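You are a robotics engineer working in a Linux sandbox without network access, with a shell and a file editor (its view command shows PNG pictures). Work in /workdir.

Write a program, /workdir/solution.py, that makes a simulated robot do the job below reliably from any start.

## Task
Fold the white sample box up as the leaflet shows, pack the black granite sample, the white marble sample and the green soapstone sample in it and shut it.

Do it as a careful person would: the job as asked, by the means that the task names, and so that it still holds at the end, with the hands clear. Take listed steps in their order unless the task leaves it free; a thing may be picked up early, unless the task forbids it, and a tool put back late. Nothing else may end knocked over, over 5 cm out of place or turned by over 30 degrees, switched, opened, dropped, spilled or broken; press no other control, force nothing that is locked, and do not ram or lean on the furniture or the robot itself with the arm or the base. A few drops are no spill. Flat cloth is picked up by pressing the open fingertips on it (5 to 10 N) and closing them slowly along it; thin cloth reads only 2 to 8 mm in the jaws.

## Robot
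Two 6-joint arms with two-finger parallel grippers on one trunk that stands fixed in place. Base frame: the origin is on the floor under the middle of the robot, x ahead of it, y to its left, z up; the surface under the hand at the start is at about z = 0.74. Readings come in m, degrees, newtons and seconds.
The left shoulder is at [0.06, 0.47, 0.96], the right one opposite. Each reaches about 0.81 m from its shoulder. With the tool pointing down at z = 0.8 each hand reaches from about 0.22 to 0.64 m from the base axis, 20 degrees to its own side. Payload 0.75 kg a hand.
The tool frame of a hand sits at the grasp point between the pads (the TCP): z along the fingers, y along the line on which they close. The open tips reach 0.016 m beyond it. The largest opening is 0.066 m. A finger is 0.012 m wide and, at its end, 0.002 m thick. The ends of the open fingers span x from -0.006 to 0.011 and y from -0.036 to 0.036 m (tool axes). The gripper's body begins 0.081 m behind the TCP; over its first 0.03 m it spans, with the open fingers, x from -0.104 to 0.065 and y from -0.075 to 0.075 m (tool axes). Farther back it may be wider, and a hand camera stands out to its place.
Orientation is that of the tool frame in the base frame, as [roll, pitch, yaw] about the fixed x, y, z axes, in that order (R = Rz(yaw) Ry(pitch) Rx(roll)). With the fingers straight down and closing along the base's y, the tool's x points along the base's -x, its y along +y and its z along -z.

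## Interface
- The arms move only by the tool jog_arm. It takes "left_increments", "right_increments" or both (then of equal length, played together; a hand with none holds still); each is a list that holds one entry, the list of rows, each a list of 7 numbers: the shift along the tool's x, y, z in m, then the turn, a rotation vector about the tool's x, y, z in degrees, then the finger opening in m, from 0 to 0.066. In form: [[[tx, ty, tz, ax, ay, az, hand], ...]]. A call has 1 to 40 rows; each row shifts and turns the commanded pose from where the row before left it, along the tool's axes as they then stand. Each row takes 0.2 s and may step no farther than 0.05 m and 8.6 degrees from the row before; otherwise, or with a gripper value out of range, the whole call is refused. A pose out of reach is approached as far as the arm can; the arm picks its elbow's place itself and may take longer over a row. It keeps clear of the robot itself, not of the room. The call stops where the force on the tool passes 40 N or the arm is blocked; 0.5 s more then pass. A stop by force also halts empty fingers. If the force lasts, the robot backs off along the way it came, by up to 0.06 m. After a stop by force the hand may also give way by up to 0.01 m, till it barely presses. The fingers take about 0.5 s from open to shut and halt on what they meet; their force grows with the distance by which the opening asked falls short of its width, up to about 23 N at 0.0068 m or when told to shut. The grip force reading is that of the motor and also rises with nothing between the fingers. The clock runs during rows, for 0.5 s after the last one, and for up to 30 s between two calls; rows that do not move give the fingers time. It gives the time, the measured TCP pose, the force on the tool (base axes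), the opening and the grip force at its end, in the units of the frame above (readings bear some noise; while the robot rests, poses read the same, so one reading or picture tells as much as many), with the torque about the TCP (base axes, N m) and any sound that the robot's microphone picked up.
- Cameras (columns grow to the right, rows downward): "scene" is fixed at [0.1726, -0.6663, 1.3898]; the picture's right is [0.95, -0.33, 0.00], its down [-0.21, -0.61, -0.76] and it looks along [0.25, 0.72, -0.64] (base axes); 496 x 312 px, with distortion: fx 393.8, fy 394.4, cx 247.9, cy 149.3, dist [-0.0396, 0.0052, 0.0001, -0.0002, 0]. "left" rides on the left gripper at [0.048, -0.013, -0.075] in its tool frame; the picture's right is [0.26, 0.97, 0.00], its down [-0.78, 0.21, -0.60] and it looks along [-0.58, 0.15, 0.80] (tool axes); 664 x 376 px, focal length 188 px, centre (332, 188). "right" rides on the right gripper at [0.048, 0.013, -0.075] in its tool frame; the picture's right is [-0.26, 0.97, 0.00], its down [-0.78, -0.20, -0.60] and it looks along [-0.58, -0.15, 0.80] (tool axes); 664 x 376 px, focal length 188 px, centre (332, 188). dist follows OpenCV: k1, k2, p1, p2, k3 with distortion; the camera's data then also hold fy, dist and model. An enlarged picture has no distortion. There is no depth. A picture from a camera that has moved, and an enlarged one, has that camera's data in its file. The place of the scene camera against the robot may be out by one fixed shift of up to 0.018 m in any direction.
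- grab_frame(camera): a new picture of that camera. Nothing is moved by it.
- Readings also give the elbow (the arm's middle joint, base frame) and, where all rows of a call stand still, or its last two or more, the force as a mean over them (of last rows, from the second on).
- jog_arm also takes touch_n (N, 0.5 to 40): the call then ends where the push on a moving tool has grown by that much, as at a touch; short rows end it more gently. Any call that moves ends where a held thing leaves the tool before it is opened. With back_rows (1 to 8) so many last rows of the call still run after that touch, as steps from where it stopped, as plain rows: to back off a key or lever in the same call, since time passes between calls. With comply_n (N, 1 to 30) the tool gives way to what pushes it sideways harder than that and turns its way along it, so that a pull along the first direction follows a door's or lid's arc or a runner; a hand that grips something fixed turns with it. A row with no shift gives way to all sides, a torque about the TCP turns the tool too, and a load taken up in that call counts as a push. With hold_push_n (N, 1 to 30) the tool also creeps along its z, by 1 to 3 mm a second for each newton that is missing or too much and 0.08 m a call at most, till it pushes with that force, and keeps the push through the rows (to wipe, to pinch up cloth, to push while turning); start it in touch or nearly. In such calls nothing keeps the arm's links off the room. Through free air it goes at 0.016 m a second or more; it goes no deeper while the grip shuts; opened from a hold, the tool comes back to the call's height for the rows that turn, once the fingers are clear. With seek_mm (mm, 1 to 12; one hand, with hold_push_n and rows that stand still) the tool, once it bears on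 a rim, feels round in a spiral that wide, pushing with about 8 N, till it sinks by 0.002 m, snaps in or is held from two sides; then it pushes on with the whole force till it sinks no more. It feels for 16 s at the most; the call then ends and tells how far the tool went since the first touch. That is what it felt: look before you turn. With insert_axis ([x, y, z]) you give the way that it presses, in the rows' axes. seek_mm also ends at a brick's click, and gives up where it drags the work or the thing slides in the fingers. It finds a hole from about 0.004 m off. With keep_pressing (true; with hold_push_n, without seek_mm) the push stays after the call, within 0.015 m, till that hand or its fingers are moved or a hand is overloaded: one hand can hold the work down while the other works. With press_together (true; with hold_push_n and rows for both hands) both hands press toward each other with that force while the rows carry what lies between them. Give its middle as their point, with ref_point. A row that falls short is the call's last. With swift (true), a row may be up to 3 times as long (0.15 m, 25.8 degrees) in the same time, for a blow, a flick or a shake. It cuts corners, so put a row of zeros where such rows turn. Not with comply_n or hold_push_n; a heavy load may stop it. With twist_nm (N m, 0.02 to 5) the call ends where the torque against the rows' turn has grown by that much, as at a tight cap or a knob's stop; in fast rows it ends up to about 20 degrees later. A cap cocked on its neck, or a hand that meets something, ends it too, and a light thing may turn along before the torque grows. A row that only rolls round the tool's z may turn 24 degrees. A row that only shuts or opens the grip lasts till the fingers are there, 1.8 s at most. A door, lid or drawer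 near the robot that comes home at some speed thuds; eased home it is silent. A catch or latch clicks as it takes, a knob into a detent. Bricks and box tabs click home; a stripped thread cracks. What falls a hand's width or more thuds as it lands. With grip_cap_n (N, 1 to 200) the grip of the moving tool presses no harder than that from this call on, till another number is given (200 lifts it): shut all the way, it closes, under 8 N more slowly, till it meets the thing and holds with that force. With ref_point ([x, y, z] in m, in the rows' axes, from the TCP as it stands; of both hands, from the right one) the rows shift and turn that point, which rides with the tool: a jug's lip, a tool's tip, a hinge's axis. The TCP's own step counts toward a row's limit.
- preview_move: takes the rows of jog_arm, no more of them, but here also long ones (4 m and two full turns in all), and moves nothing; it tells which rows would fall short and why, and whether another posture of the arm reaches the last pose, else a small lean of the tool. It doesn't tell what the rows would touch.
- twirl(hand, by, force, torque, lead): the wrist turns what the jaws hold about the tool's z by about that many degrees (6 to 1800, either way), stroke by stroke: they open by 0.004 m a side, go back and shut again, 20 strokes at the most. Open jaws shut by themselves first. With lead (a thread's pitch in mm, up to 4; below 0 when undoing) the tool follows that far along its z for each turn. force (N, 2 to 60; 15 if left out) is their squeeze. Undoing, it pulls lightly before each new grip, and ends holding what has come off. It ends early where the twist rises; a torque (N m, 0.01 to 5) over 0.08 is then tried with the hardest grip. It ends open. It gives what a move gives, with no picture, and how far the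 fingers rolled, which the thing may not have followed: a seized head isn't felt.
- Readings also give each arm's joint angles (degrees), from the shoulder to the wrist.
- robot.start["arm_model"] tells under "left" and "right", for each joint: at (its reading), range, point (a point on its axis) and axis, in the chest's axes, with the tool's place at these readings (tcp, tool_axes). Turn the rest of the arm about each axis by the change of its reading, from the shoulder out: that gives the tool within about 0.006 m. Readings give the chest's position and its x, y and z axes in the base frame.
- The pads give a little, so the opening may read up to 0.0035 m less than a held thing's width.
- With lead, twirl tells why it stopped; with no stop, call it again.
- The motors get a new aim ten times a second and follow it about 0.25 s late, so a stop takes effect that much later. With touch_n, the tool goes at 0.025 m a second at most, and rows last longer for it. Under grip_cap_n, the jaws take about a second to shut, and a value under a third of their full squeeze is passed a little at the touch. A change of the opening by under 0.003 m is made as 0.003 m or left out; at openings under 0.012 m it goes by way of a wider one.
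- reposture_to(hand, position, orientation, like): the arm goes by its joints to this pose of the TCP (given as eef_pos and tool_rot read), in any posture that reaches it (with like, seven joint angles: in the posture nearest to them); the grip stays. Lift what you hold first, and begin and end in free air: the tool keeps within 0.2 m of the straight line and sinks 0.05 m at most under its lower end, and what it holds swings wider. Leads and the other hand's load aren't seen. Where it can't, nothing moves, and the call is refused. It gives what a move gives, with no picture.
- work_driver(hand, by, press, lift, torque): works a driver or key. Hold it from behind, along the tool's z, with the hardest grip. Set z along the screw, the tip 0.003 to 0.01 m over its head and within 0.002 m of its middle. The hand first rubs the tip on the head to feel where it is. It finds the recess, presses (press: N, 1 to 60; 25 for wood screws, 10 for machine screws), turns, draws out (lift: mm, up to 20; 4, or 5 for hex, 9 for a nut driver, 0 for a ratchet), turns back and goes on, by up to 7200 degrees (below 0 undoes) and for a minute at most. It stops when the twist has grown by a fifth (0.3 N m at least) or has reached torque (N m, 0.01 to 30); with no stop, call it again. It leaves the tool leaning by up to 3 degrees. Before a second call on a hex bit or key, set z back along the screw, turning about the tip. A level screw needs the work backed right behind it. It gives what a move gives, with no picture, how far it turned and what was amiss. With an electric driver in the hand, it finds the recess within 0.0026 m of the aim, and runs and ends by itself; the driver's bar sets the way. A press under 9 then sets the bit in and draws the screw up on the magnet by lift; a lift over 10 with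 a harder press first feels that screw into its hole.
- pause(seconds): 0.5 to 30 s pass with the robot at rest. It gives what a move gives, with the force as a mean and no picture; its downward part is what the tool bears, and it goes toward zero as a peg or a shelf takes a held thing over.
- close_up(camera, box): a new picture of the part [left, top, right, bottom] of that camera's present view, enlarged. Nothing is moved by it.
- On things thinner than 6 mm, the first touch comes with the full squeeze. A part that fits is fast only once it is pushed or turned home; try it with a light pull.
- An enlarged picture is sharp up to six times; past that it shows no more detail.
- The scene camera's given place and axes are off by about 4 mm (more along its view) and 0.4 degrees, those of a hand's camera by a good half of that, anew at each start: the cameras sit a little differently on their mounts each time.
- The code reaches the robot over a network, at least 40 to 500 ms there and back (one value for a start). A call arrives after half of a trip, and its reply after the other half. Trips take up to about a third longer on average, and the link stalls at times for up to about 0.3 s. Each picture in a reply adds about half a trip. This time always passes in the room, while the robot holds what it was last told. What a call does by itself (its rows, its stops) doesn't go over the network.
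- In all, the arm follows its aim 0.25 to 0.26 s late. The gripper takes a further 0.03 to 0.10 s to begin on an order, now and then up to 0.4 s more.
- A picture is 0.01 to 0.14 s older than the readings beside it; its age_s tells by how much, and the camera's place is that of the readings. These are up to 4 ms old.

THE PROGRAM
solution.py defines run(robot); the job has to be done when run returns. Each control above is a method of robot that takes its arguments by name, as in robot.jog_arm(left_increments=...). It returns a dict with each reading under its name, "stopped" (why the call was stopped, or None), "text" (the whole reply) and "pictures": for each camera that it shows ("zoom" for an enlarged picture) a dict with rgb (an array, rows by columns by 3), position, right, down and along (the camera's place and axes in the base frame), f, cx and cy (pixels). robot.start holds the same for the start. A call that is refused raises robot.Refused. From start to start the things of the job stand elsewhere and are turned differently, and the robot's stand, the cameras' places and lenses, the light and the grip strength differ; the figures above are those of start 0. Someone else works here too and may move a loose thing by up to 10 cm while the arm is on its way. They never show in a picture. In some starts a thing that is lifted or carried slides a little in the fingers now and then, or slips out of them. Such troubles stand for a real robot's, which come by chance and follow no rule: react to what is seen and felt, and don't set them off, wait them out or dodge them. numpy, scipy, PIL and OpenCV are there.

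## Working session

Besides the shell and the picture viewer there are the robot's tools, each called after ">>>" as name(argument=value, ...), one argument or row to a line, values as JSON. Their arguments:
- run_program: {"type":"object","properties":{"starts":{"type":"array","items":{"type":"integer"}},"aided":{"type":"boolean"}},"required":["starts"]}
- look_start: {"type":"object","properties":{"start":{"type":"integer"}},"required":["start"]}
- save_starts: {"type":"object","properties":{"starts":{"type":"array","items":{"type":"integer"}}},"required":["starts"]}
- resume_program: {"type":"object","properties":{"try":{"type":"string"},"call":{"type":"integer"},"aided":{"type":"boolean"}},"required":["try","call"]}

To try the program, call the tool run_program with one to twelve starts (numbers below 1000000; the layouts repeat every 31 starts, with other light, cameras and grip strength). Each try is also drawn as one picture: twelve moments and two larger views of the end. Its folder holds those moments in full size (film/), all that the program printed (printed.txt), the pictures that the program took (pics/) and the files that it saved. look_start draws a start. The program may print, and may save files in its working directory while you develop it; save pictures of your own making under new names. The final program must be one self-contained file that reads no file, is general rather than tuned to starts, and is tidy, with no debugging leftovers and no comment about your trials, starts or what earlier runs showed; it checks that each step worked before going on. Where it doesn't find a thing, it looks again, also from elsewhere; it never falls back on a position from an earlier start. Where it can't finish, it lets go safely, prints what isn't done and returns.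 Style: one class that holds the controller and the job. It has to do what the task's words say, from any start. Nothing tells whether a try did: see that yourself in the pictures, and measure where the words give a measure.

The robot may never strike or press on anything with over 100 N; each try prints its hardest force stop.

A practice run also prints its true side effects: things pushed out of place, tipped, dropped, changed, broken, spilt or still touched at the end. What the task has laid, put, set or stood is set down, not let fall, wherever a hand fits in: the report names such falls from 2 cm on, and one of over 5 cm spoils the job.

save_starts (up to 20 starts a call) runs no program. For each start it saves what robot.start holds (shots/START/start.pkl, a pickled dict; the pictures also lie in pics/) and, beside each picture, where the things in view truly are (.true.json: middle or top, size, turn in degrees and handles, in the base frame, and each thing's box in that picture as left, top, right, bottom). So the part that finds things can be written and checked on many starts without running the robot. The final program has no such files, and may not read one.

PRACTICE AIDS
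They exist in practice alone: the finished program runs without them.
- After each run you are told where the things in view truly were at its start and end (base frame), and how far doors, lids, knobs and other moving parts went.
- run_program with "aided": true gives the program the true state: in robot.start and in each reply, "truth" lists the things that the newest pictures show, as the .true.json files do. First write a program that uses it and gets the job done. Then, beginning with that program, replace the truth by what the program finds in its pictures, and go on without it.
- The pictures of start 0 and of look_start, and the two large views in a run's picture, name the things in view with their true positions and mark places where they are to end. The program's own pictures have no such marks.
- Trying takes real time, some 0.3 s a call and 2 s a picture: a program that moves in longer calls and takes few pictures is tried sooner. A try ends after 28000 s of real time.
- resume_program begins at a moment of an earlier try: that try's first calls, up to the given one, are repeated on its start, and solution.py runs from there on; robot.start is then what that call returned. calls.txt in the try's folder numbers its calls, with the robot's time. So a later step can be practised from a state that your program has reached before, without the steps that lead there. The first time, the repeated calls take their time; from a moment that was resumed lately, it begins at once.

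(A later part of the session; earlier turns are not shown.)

```bash
cd /workdir && wc -l src/*.py && cat src/00_head.py src/10_arm.py
```

```text
   204 src/00_head.py
   184 src/10_arm.py
   283 src/20_see.py
   197 src/25_find.py
   166 src/30_plan.py
   187 src/35_look.py
   576 src/40_fold.py
   211 src/50_pack.py
   133 src/60_job.py
  2141 total
"""Folds a roll-end mailer box from its flat blank, packs three stone samples in it and shuts it."""

import collections
import contextlib
import itertools

import cv2
import numpy as np
from scipy.ndimage import uniform_filter
from scipy.spatial import ConvexHull
from scipy.spatial.transform import Rotation

MM = 0.001
DEG = np.pi / 180
TABLE = 0.74
CARD = 3 * MM
STONE = np.array([75, 50, 18]) * MM
STONE_WEIGHT = 1.8
STONES = {"black": "black granite sample", "white": "white marble sample", "green": "green soapstone sample"}
LEAFLET, LEAFLET_SLOPE = np.array([0.42, 0.297]), 63 * DEG
HANDS = ("left", "right")
OTHER = {"left": "right", "right": "left"}
EX, EY, EZ = np.eye(3)
DOWN = np.diag([-1.0, 1.0, -1.0])

# The arms: links, joint stiffness (N m / rad) and the half width of each joint's friction band.
MIRROR = {"left": -1.0, "right": 1.0}
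UPPER_ARM, UPPER_ARM_BEND, FOREARM, WRIST_TO_TCP = 0.30585, 11.23 * DEG, 0.3, 0.1998
JOINTS = [0, 1, 3, 4, 5, 6]
STIFFNESS = np.array([72.0, 280.0, 230.0, 52.0, 52.0, 22.0])
FRICTION_BAND = np.array([0.3, 0.7, 0.45, 0.2, 0.15, 0.3]) * DEG
OPEN = 0.066
TIP = np.array([4.5, 0.0, 16.0]) * MM
MOUNT = {"left": ([47.7, -12.65, -75.0], [-31.16, -24.0, 72.44]),
         "right": ([47.7, 12.65, -75.0], [-25.68, -33.39, 100.79])}

# The shape of a hand in its tool frame, in mm: blocks by their corners, and a finger by its
# half width and its thickness at several distances from its end. The robot's own body is a slab.
HAND_BLOCKS = (((-20, -75, -106), (30, 75, -76)), ((30, -34, -95), (65, 34, -69)),
               ((-106, -22, -145), (-20, 22, -97)), ((-32, -36, -220), (36, 36, -100)))
FINGER = ((0, 5, 2), (20, 12, 10), (40, 19, 19), (58, 28, 25), (74, 30, 25))
BODY_FRONT, BODY_TOP = 0.185, 0.87

# The blank in mm, lying flat: x along the box, y toward the lid. R is the side at +x, L the side at -x.
# Each panel: parent, a point of its crease, the crease's axis, its outline and which edges of that are not cut.
PANELS = {
    "base": (None, (0, 0), (1, 0), [(-111.5, -71.5), (111.5, -71.5), (111.5, 71.5), (-111.5, 71.5)], (0, 1, 2, 3)),
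    "front": ("base", (0, -71.5), (-1, 0),
              [(-111.5, -71.5), (111.5, -71.5), (113, -76), (113, -116.5), (-113, -116.5), (-113, -76)], (0, 3)),
    "top": ("front", (0, -116.5), (-1, 0),
            [(-108.6, -116.5), (108.6, -116.5), (108.6, -123.4), (-108.6, -123.4)], (0, 2)),
    "inner": ("top", (0, -123.4), (-1, 0),
              [(-108.6, -123.4), (108.6, -123.4), (106, -166.5), (79, -166.5), (77, -169.5), (46, -169.5),
               (44, -166.5), (-44, -166.5), (-46, -169.5), (-77, -169.5), (-79, -166.5), (-106, -166.5)], (0,)),
    "back": ("base", (0, 71.5), (1, 0), [(-111.5, 71.5), (111.5, 71.5), (111.5, 116.6), (-111.5, 116.6)], (0, 2)),
    "lid": ("back", (0, 116.6), (1, 0),
            [(-107.3, 116.6), (107.3, 116.6), (107.3, 249.8), (-107.3, 249.8)], (0, 1, 2, 3)),
    "flap": ("lid", (0, 249.8), (1, 0), [(-102.3, 249.8), (102.3, 249.8), (90.8, 286.3), (-90.8, 286.3)], (0,)),
}
for _end, _s in (("R", 1), ("L", -1)):
    for _name, _parent, _pivot, _axis, _outline, _uncut in (
            ("side", "base", (111.5, 0), (0, -_s),
             [(111.5, 68.2), (111.5, -68.2), (156.6, -68.2), (156.6, 68.2)], (0, 1, 3)),
            ("front ear", "side" + _end, (135, -68.2), (-1, 0),
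             [(114.9, -68.2), (154.8, -68.2), (154.8, -105.5), (144.8, -126), (114.9, -126)], (0,)),
            ("back ear", "side" + _end, (135, 68.2), (1, 0),
             [(114.9, 68.2), (154.8, 68.2), (154.8, 100.5), (145, 119.5), (114.9, 119.5)], (0,)),
            ("wing", "lid", (107.3, 183), (0, -_s),
             [(107.3, 242.7), (107.3, 122.5), (114.5, 124), (120.3, 128), (127, 135), (135, 147), (143.7, 163),
              (143.7, 228)], (0,))):
        PANELS[_name + _end] = (_parent, (_s * _pivot[0], _pivot[1]), _axis,
                                [(_s * x, y) for x, y in _outline], _uncut)
NAMES = list(PANELS)
SIDES, WINGS = ("sideL", "sideR"), ("wingL", "wingR")
FRONT_EARS, BACK_EARS = ("front earR", "front earL"), ("back earL", "back earR")
WIDTH = {name: width * MM for name, width in (("sideR", 45.1), ("sideL", 45.1), ("front", 45.0), ("inner", 43.1),
                                              ("wingR", 36.4), ("wingL", 36.4), ("flap", 36.5))}
ALONG = {"sideR": (0, 25, -25, 50, -50), "sideL": (0, 25, -25, 50, -50), "inner": (0, 22, -22, 92, -92),
         "wingR": (12, 32, -8), "wingL": (-12, -32, 8), "flap": (0, 35, -35, 70, -70)}
KIND = {name: name.rstrip("LR") for name in NAMES}
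FOLD_RANGE = {"side": (0, 125), "front ear": (-80, 150), "back ear": (-80, 150), "front": (0, 95), "top": (0, 100),
              "inner": (0, 115), "back": (0, 95), "lid": (0, 105), "wing": (0, 130), "flap": (0, 130)}
LOCKED = {"front": 89.5, "top": 82, "inner": 97, **dict.fromkeys(SIDES + FRONT_EARS, 89.5)}
TUCKED, SPRUNG = dict(front=89.5), dict(front=60, top=40, inner=40)
PINCH_PUSH, PINCH_BIAS, PINCH_GRIP, SEAT_GRIP = 23.0, 6.0, 15.0, 10.0
OVERBEND = {"side": 169, "wing": 174, "flap": 135, "front ear": 150, "back ear": 178}
HOOK_DEPTH, HOOK_PUSH = 11 * MM, 5.0

# Strokes: the force that holds the card down, the roll and opening of a hooking hand, and a clearance that is ample.
HOLD_DOWN, HOOK_ROLL, HOOK_GAP, AMPLE = 22.0, -6.0, 0.045, 8 * MM
TUCK_ROLL = 4.0
DRAG_LEAD = np.array([15 * MM, 15 * MM, 6 * DEG])
LID_AJAR, LID_LEVER = 67.0, 62 * MM
BERTHS, CARRY = (-62, 0, 62), 70 * MM
MOST_TRIES = 5

# Where the estimated quantities lie in the state vector.
ARM_AT = {"left": 0, "right": 15}     # six joint offsets, camera shift, camera turn, shift of the stand
SHAKE_AT, BOX_AT, FOLD_AT = 30, 36, 39
STATE_SIZE = FOLD_AT + len(NAMES)


class Trouble(Exception):
    """A step cannot be done as things stand."""


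class Upset(Trouble):
    """A stroke went wrong, but may be tried again after a new look."""


def turn(vector):
    """The rotation matrix of a rotation vector."""
    return cv2.Rodrigues(np.array(vector, float))[0]


def turn_vector(matrix):
    return Rotation.from_matrix(matrix).as_rotvec()


def frame(axes=np.eye(3), origin=(0, 0, 0)):
    pose = np.eye(4)
    pose[:3, :3], pose[:3, 3] = axes, origin
    return pose


def raised(poses, height):
    poses = np.array(poses)
    poses[..., 2, 3] += height
    return poses


def carry(pose, points):
    """Points given in a frame, in that frame's parent."""
    return np.asarray(points) @ pose[:3, :3].T + pose[:3, 3]


def unit(vector):
    return np.asarray(vector, float) / (np.linalg.norm(vector, axis=-1, keepdims=True) + 1e-12)


def between(a, b, share):
    """The pose a share of the way from a to b."""
    return frame(a[:3, :3] @ turn(share * turn_vector(a[:3, :3].T @ b[:3, :3])),
                 a[:3, 3] + share * (b[:3, 3] - a[:3, 3]))


def cuboid(low, high):
    return np.array(list(itertools.product(*zip(low, high))), float)


def flat_frame(x, y, yaw, z=TABLE):
    return frame(turn(EZ * yaw), (x, y, z))


def climb(score, start, steps, halvings):
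    """A pattern search for the nearest summit of a function: its place and its height."""
    best, top = np.array(start, float), score(start)
    for scale in 0.5 ** np.arange(halvings + 1):
        moved = True
        while moved:
            moved = False
            for step in scale * np.vstack([np.diag(steps), -np.diag(steps)]):
                value = score(best + step)
                if value > top:
                    best, top, moved = best + step, value, True
    return best, top


def sample(image, pixels, border=cv2.BORDER_REPLICATE):
    return cv2.remap(image, pixels[..., 0].astype("f4"), pixels[..., 1].astype("f4"), cv2.INTER_LINEAR,
                     borderMode=border)


class Job:
    """The controller of both arms, the estimate of the box, and the steps of the job."""

    def __init__(self, robot):
        self.robot = robot
        start = robot.start
        self.shoulder = {h: np.array(start["arm_model"][h]["point"][1]) + start["chest position"] for h in HANDS}
        self.limits = np.array(start["arm_model"]["left"]["range"])[JOINTS] * DEG
        self.state = np.zeros(STATE_SIZE)
        arm = [1.5 * DEG] * 6 + [3 * MM] * 3 + [0.3 * DEG] * 3 + [1 * MM] * 3
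        self.cov = np.diag(np.square(2 * arm + [0] * (STATE_SIZE - SHAKE_AT)))
        self.joints, self.reply, self.clicks = {}, None, 0
        self.note(start)
        self.command = {h: self.read_pose(start, h) for h in HANDS}
        self.gap = {h: OPEN for h in HANDS}
        self.heading = {h: np.zeros(6) for h in HANDS}
        self.goal = {h: self.joints[h].copy() for h in HANDS}
        self.load = {h: np.zeros(6) for h in HANDS}
        self.band = {h: np.c_[np.zeros(6), FRICTION_BAND] for h in HANDS}
        self.band_cov = {h: np.array([np.diag([(0.4 * DEG) ** 2, (0.4 * w) ** 2]) for w in FRICTION_BAND])
                         for h in HANDS}
        self.seen_at = {h: self.joints[h].copy() for h in HANDS}
        self.edges, self.skin, self.corners = self.model_edges(), self.model_skin(), self.model_corners()
        corners = self.hand_corners(OPEN)
        corners = corners[corners[:, 2] < -0.02]
        self.hull = corners[ConvexHull(corners).vertices]
        self.wood = {h: self.wood_tint(start["pictures"][h]) for h in HANDS}
        self.blind = {h: self.finger_mask(self.prepare(h, start["pictures"][h])) for h in HANDS}
        self.leaflet, self.stones, self.packed = None, {}, {}
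        self.holding, self.first_x = None, None

    # ---------------------------------------------------------------- the arms

    def chain(self, hand, q):
        """The tool's pose at these joint angles, with a point on each joint's axis and the axis."""
        s = MIRROR[hand]
        waist = turn(EZ * s * q[0])
        fore = waist @ turn(EY * (q[1] + q[2] - np.pi / 2))
        rolled = fore @ turn(EX * s * q[3])
        last = rolled @ turn(EY * q[4]) @ turn(EX * s * q[5])
        shoulder = self.shoulder[hand]
        elbow = shoulder + UPPER_ARM * (waist @ turn(EY * (q[1] + UPPER_ARM_BEND)))[:, 2]
        wrist = elbow + FOREARM * fore[:, 0]
        pose = frame(np.c_[-last[:, 2], last[:, 1], last[:, 0]], wrist + WRIST_TO_TCP * last[:, 0])
        return (pose, np.array([shoulder, shoulder, elbow, wrist, wrist, wrist]),
                np.array([s * EZ, waist[:, 1], waist[:, 1], s * fore[:, 0], rolled[:, 1], s * last[:, 0]]))

    def solve(self, hand, poses):
        """The joint angles of one or many tool poses, and by how much they keep inside the joints' ranges."""
        s = MIRROR[hand]
        wrist = poses[..., :3, 3] - WRIST_TO_TCP * poses[..., :3, 2] - self.shoulder[hand]
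        azimuth = np.arctan2(wrist[..., 1], wrist[..., 0])
        out, up = np.hypot(wrist[..., 0], wrist[..., 1]), wrist[..., 2]
        span = np.hypot(out, up)
        rise = np.arctan2(up, out)
        at_shoulder = np.arccos(np.clip((span ** 2 + UPPER_ARM ** 2 - FOREARM ** 2) / (2 * span * UPPER_ARM), -1, 1))
        at_wrist = np.arccos(np.clip((span ** 2 + FOREARM ** 2 - UPPER_ARM ** 2) / (2 * span * FOREARM), -1, 1))
        lean, dip = np.pi / 2 - rise - at_shoulder - UPPER_ARM_BEND, at_wrist - rise
        ca, sa, cd, sd = np.cos(azimuth), np.sin(azimuth), np.cos(dip), np.sin(dip)
        fore = np.stack([np.stack([ca * cd, sa * cd, -sd], -1), np.stack([-sa, ca, 0 * ca], -1),
                         np.stack([ca * sd, sa * sd, cd], -1)], -2)
        m = fore @ poses[..., :3, :3]
        q = np.stack([s * azimuth, lean, dip - lean + np.pi / 2, s * np.arctan2(m[..., 1, 2], -m[..., 2, 2]),
                      np.arccos(np.clip(m[..., 0, 2], -1, 1)), s * np.arctan2(m[..., 0, 1], -m[..., 0, 0])], -1)
        room = np.minimum(q - self.limits[:, 0], self.limits[:, 1] - q).min(-1)
        return q, np.minimum(room, np.minimum(at_shoulder + at_wrist - 12 * DEG, q[..., 4] - 12 * DEG))

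    @staticmethod
    def read_pose(reply, hand):
        return frame(Rotation.from_euler("xyz", reply[hand + "_tool_rot"], degrees=True).as_matrix(),
                     reply[hand + "_eef_pos"])

    def note(self, reply):
        self.reply = reply
        self.clicks += reply.get("text", "").partition("heard:")[2].partition("\n")[0].count("click")
        for hand in HANDS:
            self.joints[hand] = self.solve(hand, self.read_pose(reply, hand))[0]

    def true_chain(self, hand, q=None):
        """As chain, for the joint readings q, corrected by what the pictures have shown."""
        own = self.state[ARM_AT[hand]:]
        pose, points, axes = self.chain(hand, (self.joints[hand] if q is None else q) + own[:6])
        pose[:3, 3] += own[12:15]
        return pose, points + own[12:15], axes

    def tool(self, hand):
        return self.true_chain(hand)[0]

    def readings_for(self, hand, poses):
        """The joint readings at which the tool truly has these poses, and the room left in the joints."""
        own = self.state[ARM_AT[hand]:]
        shifted = np.array(poses)
        shifted[..., :3, 3] -= own[12:15]
        q, room = self.solve(hand, shifted)
        return q - own[:6], room

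    def force(self, hand):
        return np.array(self.reply[hand + "_wrist_force"])

    def opening(self, hand):
        return self.reply[hand + "_finger_gap"]

    def grips(self, hand):
        return self.opening(hand) > 0.5 * MM and self.reply[hand + "_grip_force"] > 3

    def waypoints(self, hand, poses, step, push=None, gap=None, at=TIP):
        """Joint goals, joint loads and openings, one per row, along true poses; the last rows are short.

        push (a force) and gap are given once, or once for each pose.
        """
        pushes = np.broadcast_to(np.zeros(3) if push is None else push, (len(poses), 3))
        gaps = np.broadcast_to(self.gap[hand] if gap is None else gap, len(poses))
        here, path, along = self.true_chain(hand, self.goal[hand])[0], [], []
        for k, pose in enumerate(poses):
            swing = np.linalg.norm(turn_vector(here[:3, :3].T @ pose[:3, :3]))
            length = max(np.linalg.norm(pose[:3, 3] - here[:3, 3]), swing * min(0.22, step / (2.5 * DEG)))
            count = int(np.ceil(max(length / step, swing / (6.5 * DEG), 1e-3)))
            shares = list(np.arange(1, count + 1) / count)
            if k == len(poses) - 1 and length / count > 6 * MM:
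                shares[-1:] = [1 - 0.4 / count, 1 - 0.1 / count, 1]
            path += [between(here, pose, share) for share in shares]
            along += [k - 1 + share for share in shares]
            here = pose
        q, room = self.readings_for(hand, np.array(path))
        if room.min() < 0 or np.abs(np.diff(np.vstack([self.goal[hand], q]), axis=0)).max() > 60 * DEG:
            raise Trouble(f"the {hand} hand cannot reach along its way")
        keys, points = np.arange(len(poses)), []
        for angles, place in zip(q, along):
            pose, centres, axes = self.chain(hand, angles)
            force = [np.interp(place, keys, column) for column in pushes.T]
            points.append((angles, np.cross(axes, carry(pose, at) - centres) @ force / STIFFNESS,
                           np.interp(place, keys, gaps), np.array(force)))
        return points

    def rows_for(self, hand, points):
        """Rows that lead each joint by its friction band and load, so that it arrives at its goal."""
        rows, last = [], np.where(self.load[hand] == 0, self.joints[hand], self.goal[hand])
        for q, load, gap, *_ in points:
            moved = np.abs(q - last) > 0.04 * DEG
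            self.heading[hand] = np.where(moved, np.sign(q - last), self.heading[hand])
            last = np.where(moved, q, last)
            lead = self.band[hand][:, 0] + self.heading[hand] * self.band[hand][:, 1]
            wanted = np.clip(q + lead + load, self.limits[:, 0] + DEG, self.limits[:, 1] - DEG)
            pose, before = self.chain(hand, wanted)[0], self.command[hand]
            count = int(np.ceil(max(np.linalg.norm(pose[:3, 3] - before[:3, 3]) / 0.048, 1e-3,
                                    np.linalg.norm(turn_vector(before[:3, :3].T @ pose[:3, :3])) / (8.4 * DEG))))
            for k in range(count):
                after = between(before, pose, (k + 1) / count)
                step = np.linalg.inv(self.command[hand]) @ after
                rows.append([*map(float, step[:3, 3]), *map(float, turn_vector(step[:3, :3]) / DEG), float(gap)])
                self.command[hand] = after
            self.goal[hand], self.load[hand], self.gap[hand] = q, load, gap
        return rows

    def play(self, rows, **options):
        """Sends rows for one or both hands. If they are cut short, the commands start afresh from the readings."""
        length = max(len(r) for r in rows.values())
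        rows = {h: r + [[0.0] * 6 + r[-1][6:]] * (length - len(r)) for h, r in rows.items()}
        for first in range(0, length, 40):
            reply = self.robot.jog_arm(**{h + "_increments": [r[first:first + 40]] for h, r in rows.items()},
                                       **options)
            self.note(reply)
            if reply["stopped"] or "out of reach" in reply["text"]:
                for hand in HANDS:
                    self.command[hand], self.goal[hand] = self.read_pose(reply, hand), self.joints[hand].copy()
                    self.load[hand] = np.zeros(6)
                raise Upset("a move was stopped")

    def learn_friction(self, hand, before):
        """After a move through free air: how far each moving joint came to rest behind its command."""
        trail = self.solve(hand, self.command[hand])[0] - self.joints[hand]
        travel = self.joints[hand] - before
        for j in range(6):
            cov = self.band_cov[hand][j]
            cov[0, 0] += (0.004 * np.linalg.norm(travel[1:5])) ** 2 + (0.03 * DEG) ** 2
            if travel[j] * self.heading[hand][j] > 0.15 * DEG:
                row = np.array([1.0, self.heading[hand][j]])
                gain = cov @ row / (row @ cov @ row + (0.15 * DEG) ** 2)
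                self.band[hand][j] += gain * np.clip(trail[j] - row @ self.band[hand][j], -DEG, DEG)
                self.band[hand][j, 1] = max(self.band[hand][j, 1], 0.0)
                cov -= np.outer(gain, row @ cov)

    def move(self, hand, poses, step=0.03, gap=None, push=None, free=False, at=TIP, **options):
        """Takes the tool along true poses. push is a force for the tips to exert; free says that nothing is touched."""
        self.move_both({hand: poses}, step, {hand: gap}, {hand: push}, free, at, **options)

    def move_both(self, paths, step=0.03, gaps=None, pushes=None, free=False, at=TIP, **options):
        before = dict(self.joints)
        points = {h: self.waypoints(h, np.reshape(p, (-1, 4, 4)), step, (pushes or {}).get(h), (gaps or {}).get(h), at)
                  for h, p in paths.items()}
        rows = {hand: self.rows_for(hand, points[hand]) for hand in paths}
        self.play(rows, **options)
        for hand in paths if free else ():
            self.learn_friction(hand, before[hand])

    def sweep_through(self, hand, poses, pushes, step, gaps=None, at=TIP):
        """Takes the tool along a stroke, and lets the soft arm catch up every few poses."""
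        for k in range(0, len(poses), 3):
            self.move(hand, poses[k:k + 3], step, None if gaps is None else gaps[k:k + 3], pushes[k:k + 3], at=at)

    def miss(self, hand, pose):
        """From where the tips would be in this pose to where they are."""
        return carry(self.tool(hand), TIP) - carry(pose, TIP)

    def settle(self, hand, pose, within=1 * MM):
        """Brings the tips exactly to a pose in free air."""
        for _ in range(3):
            if np.linalg.norm(self.miss(hand, pose)) < within:
                break
            self.move(hand, pose, 0.006, free=True)

    def set_gap(self, hand, gap, **options):
        self.gap[hand] = gap
        self.play({hand: [[0.0] * 6 + [float(gap)]]}, **options)
```

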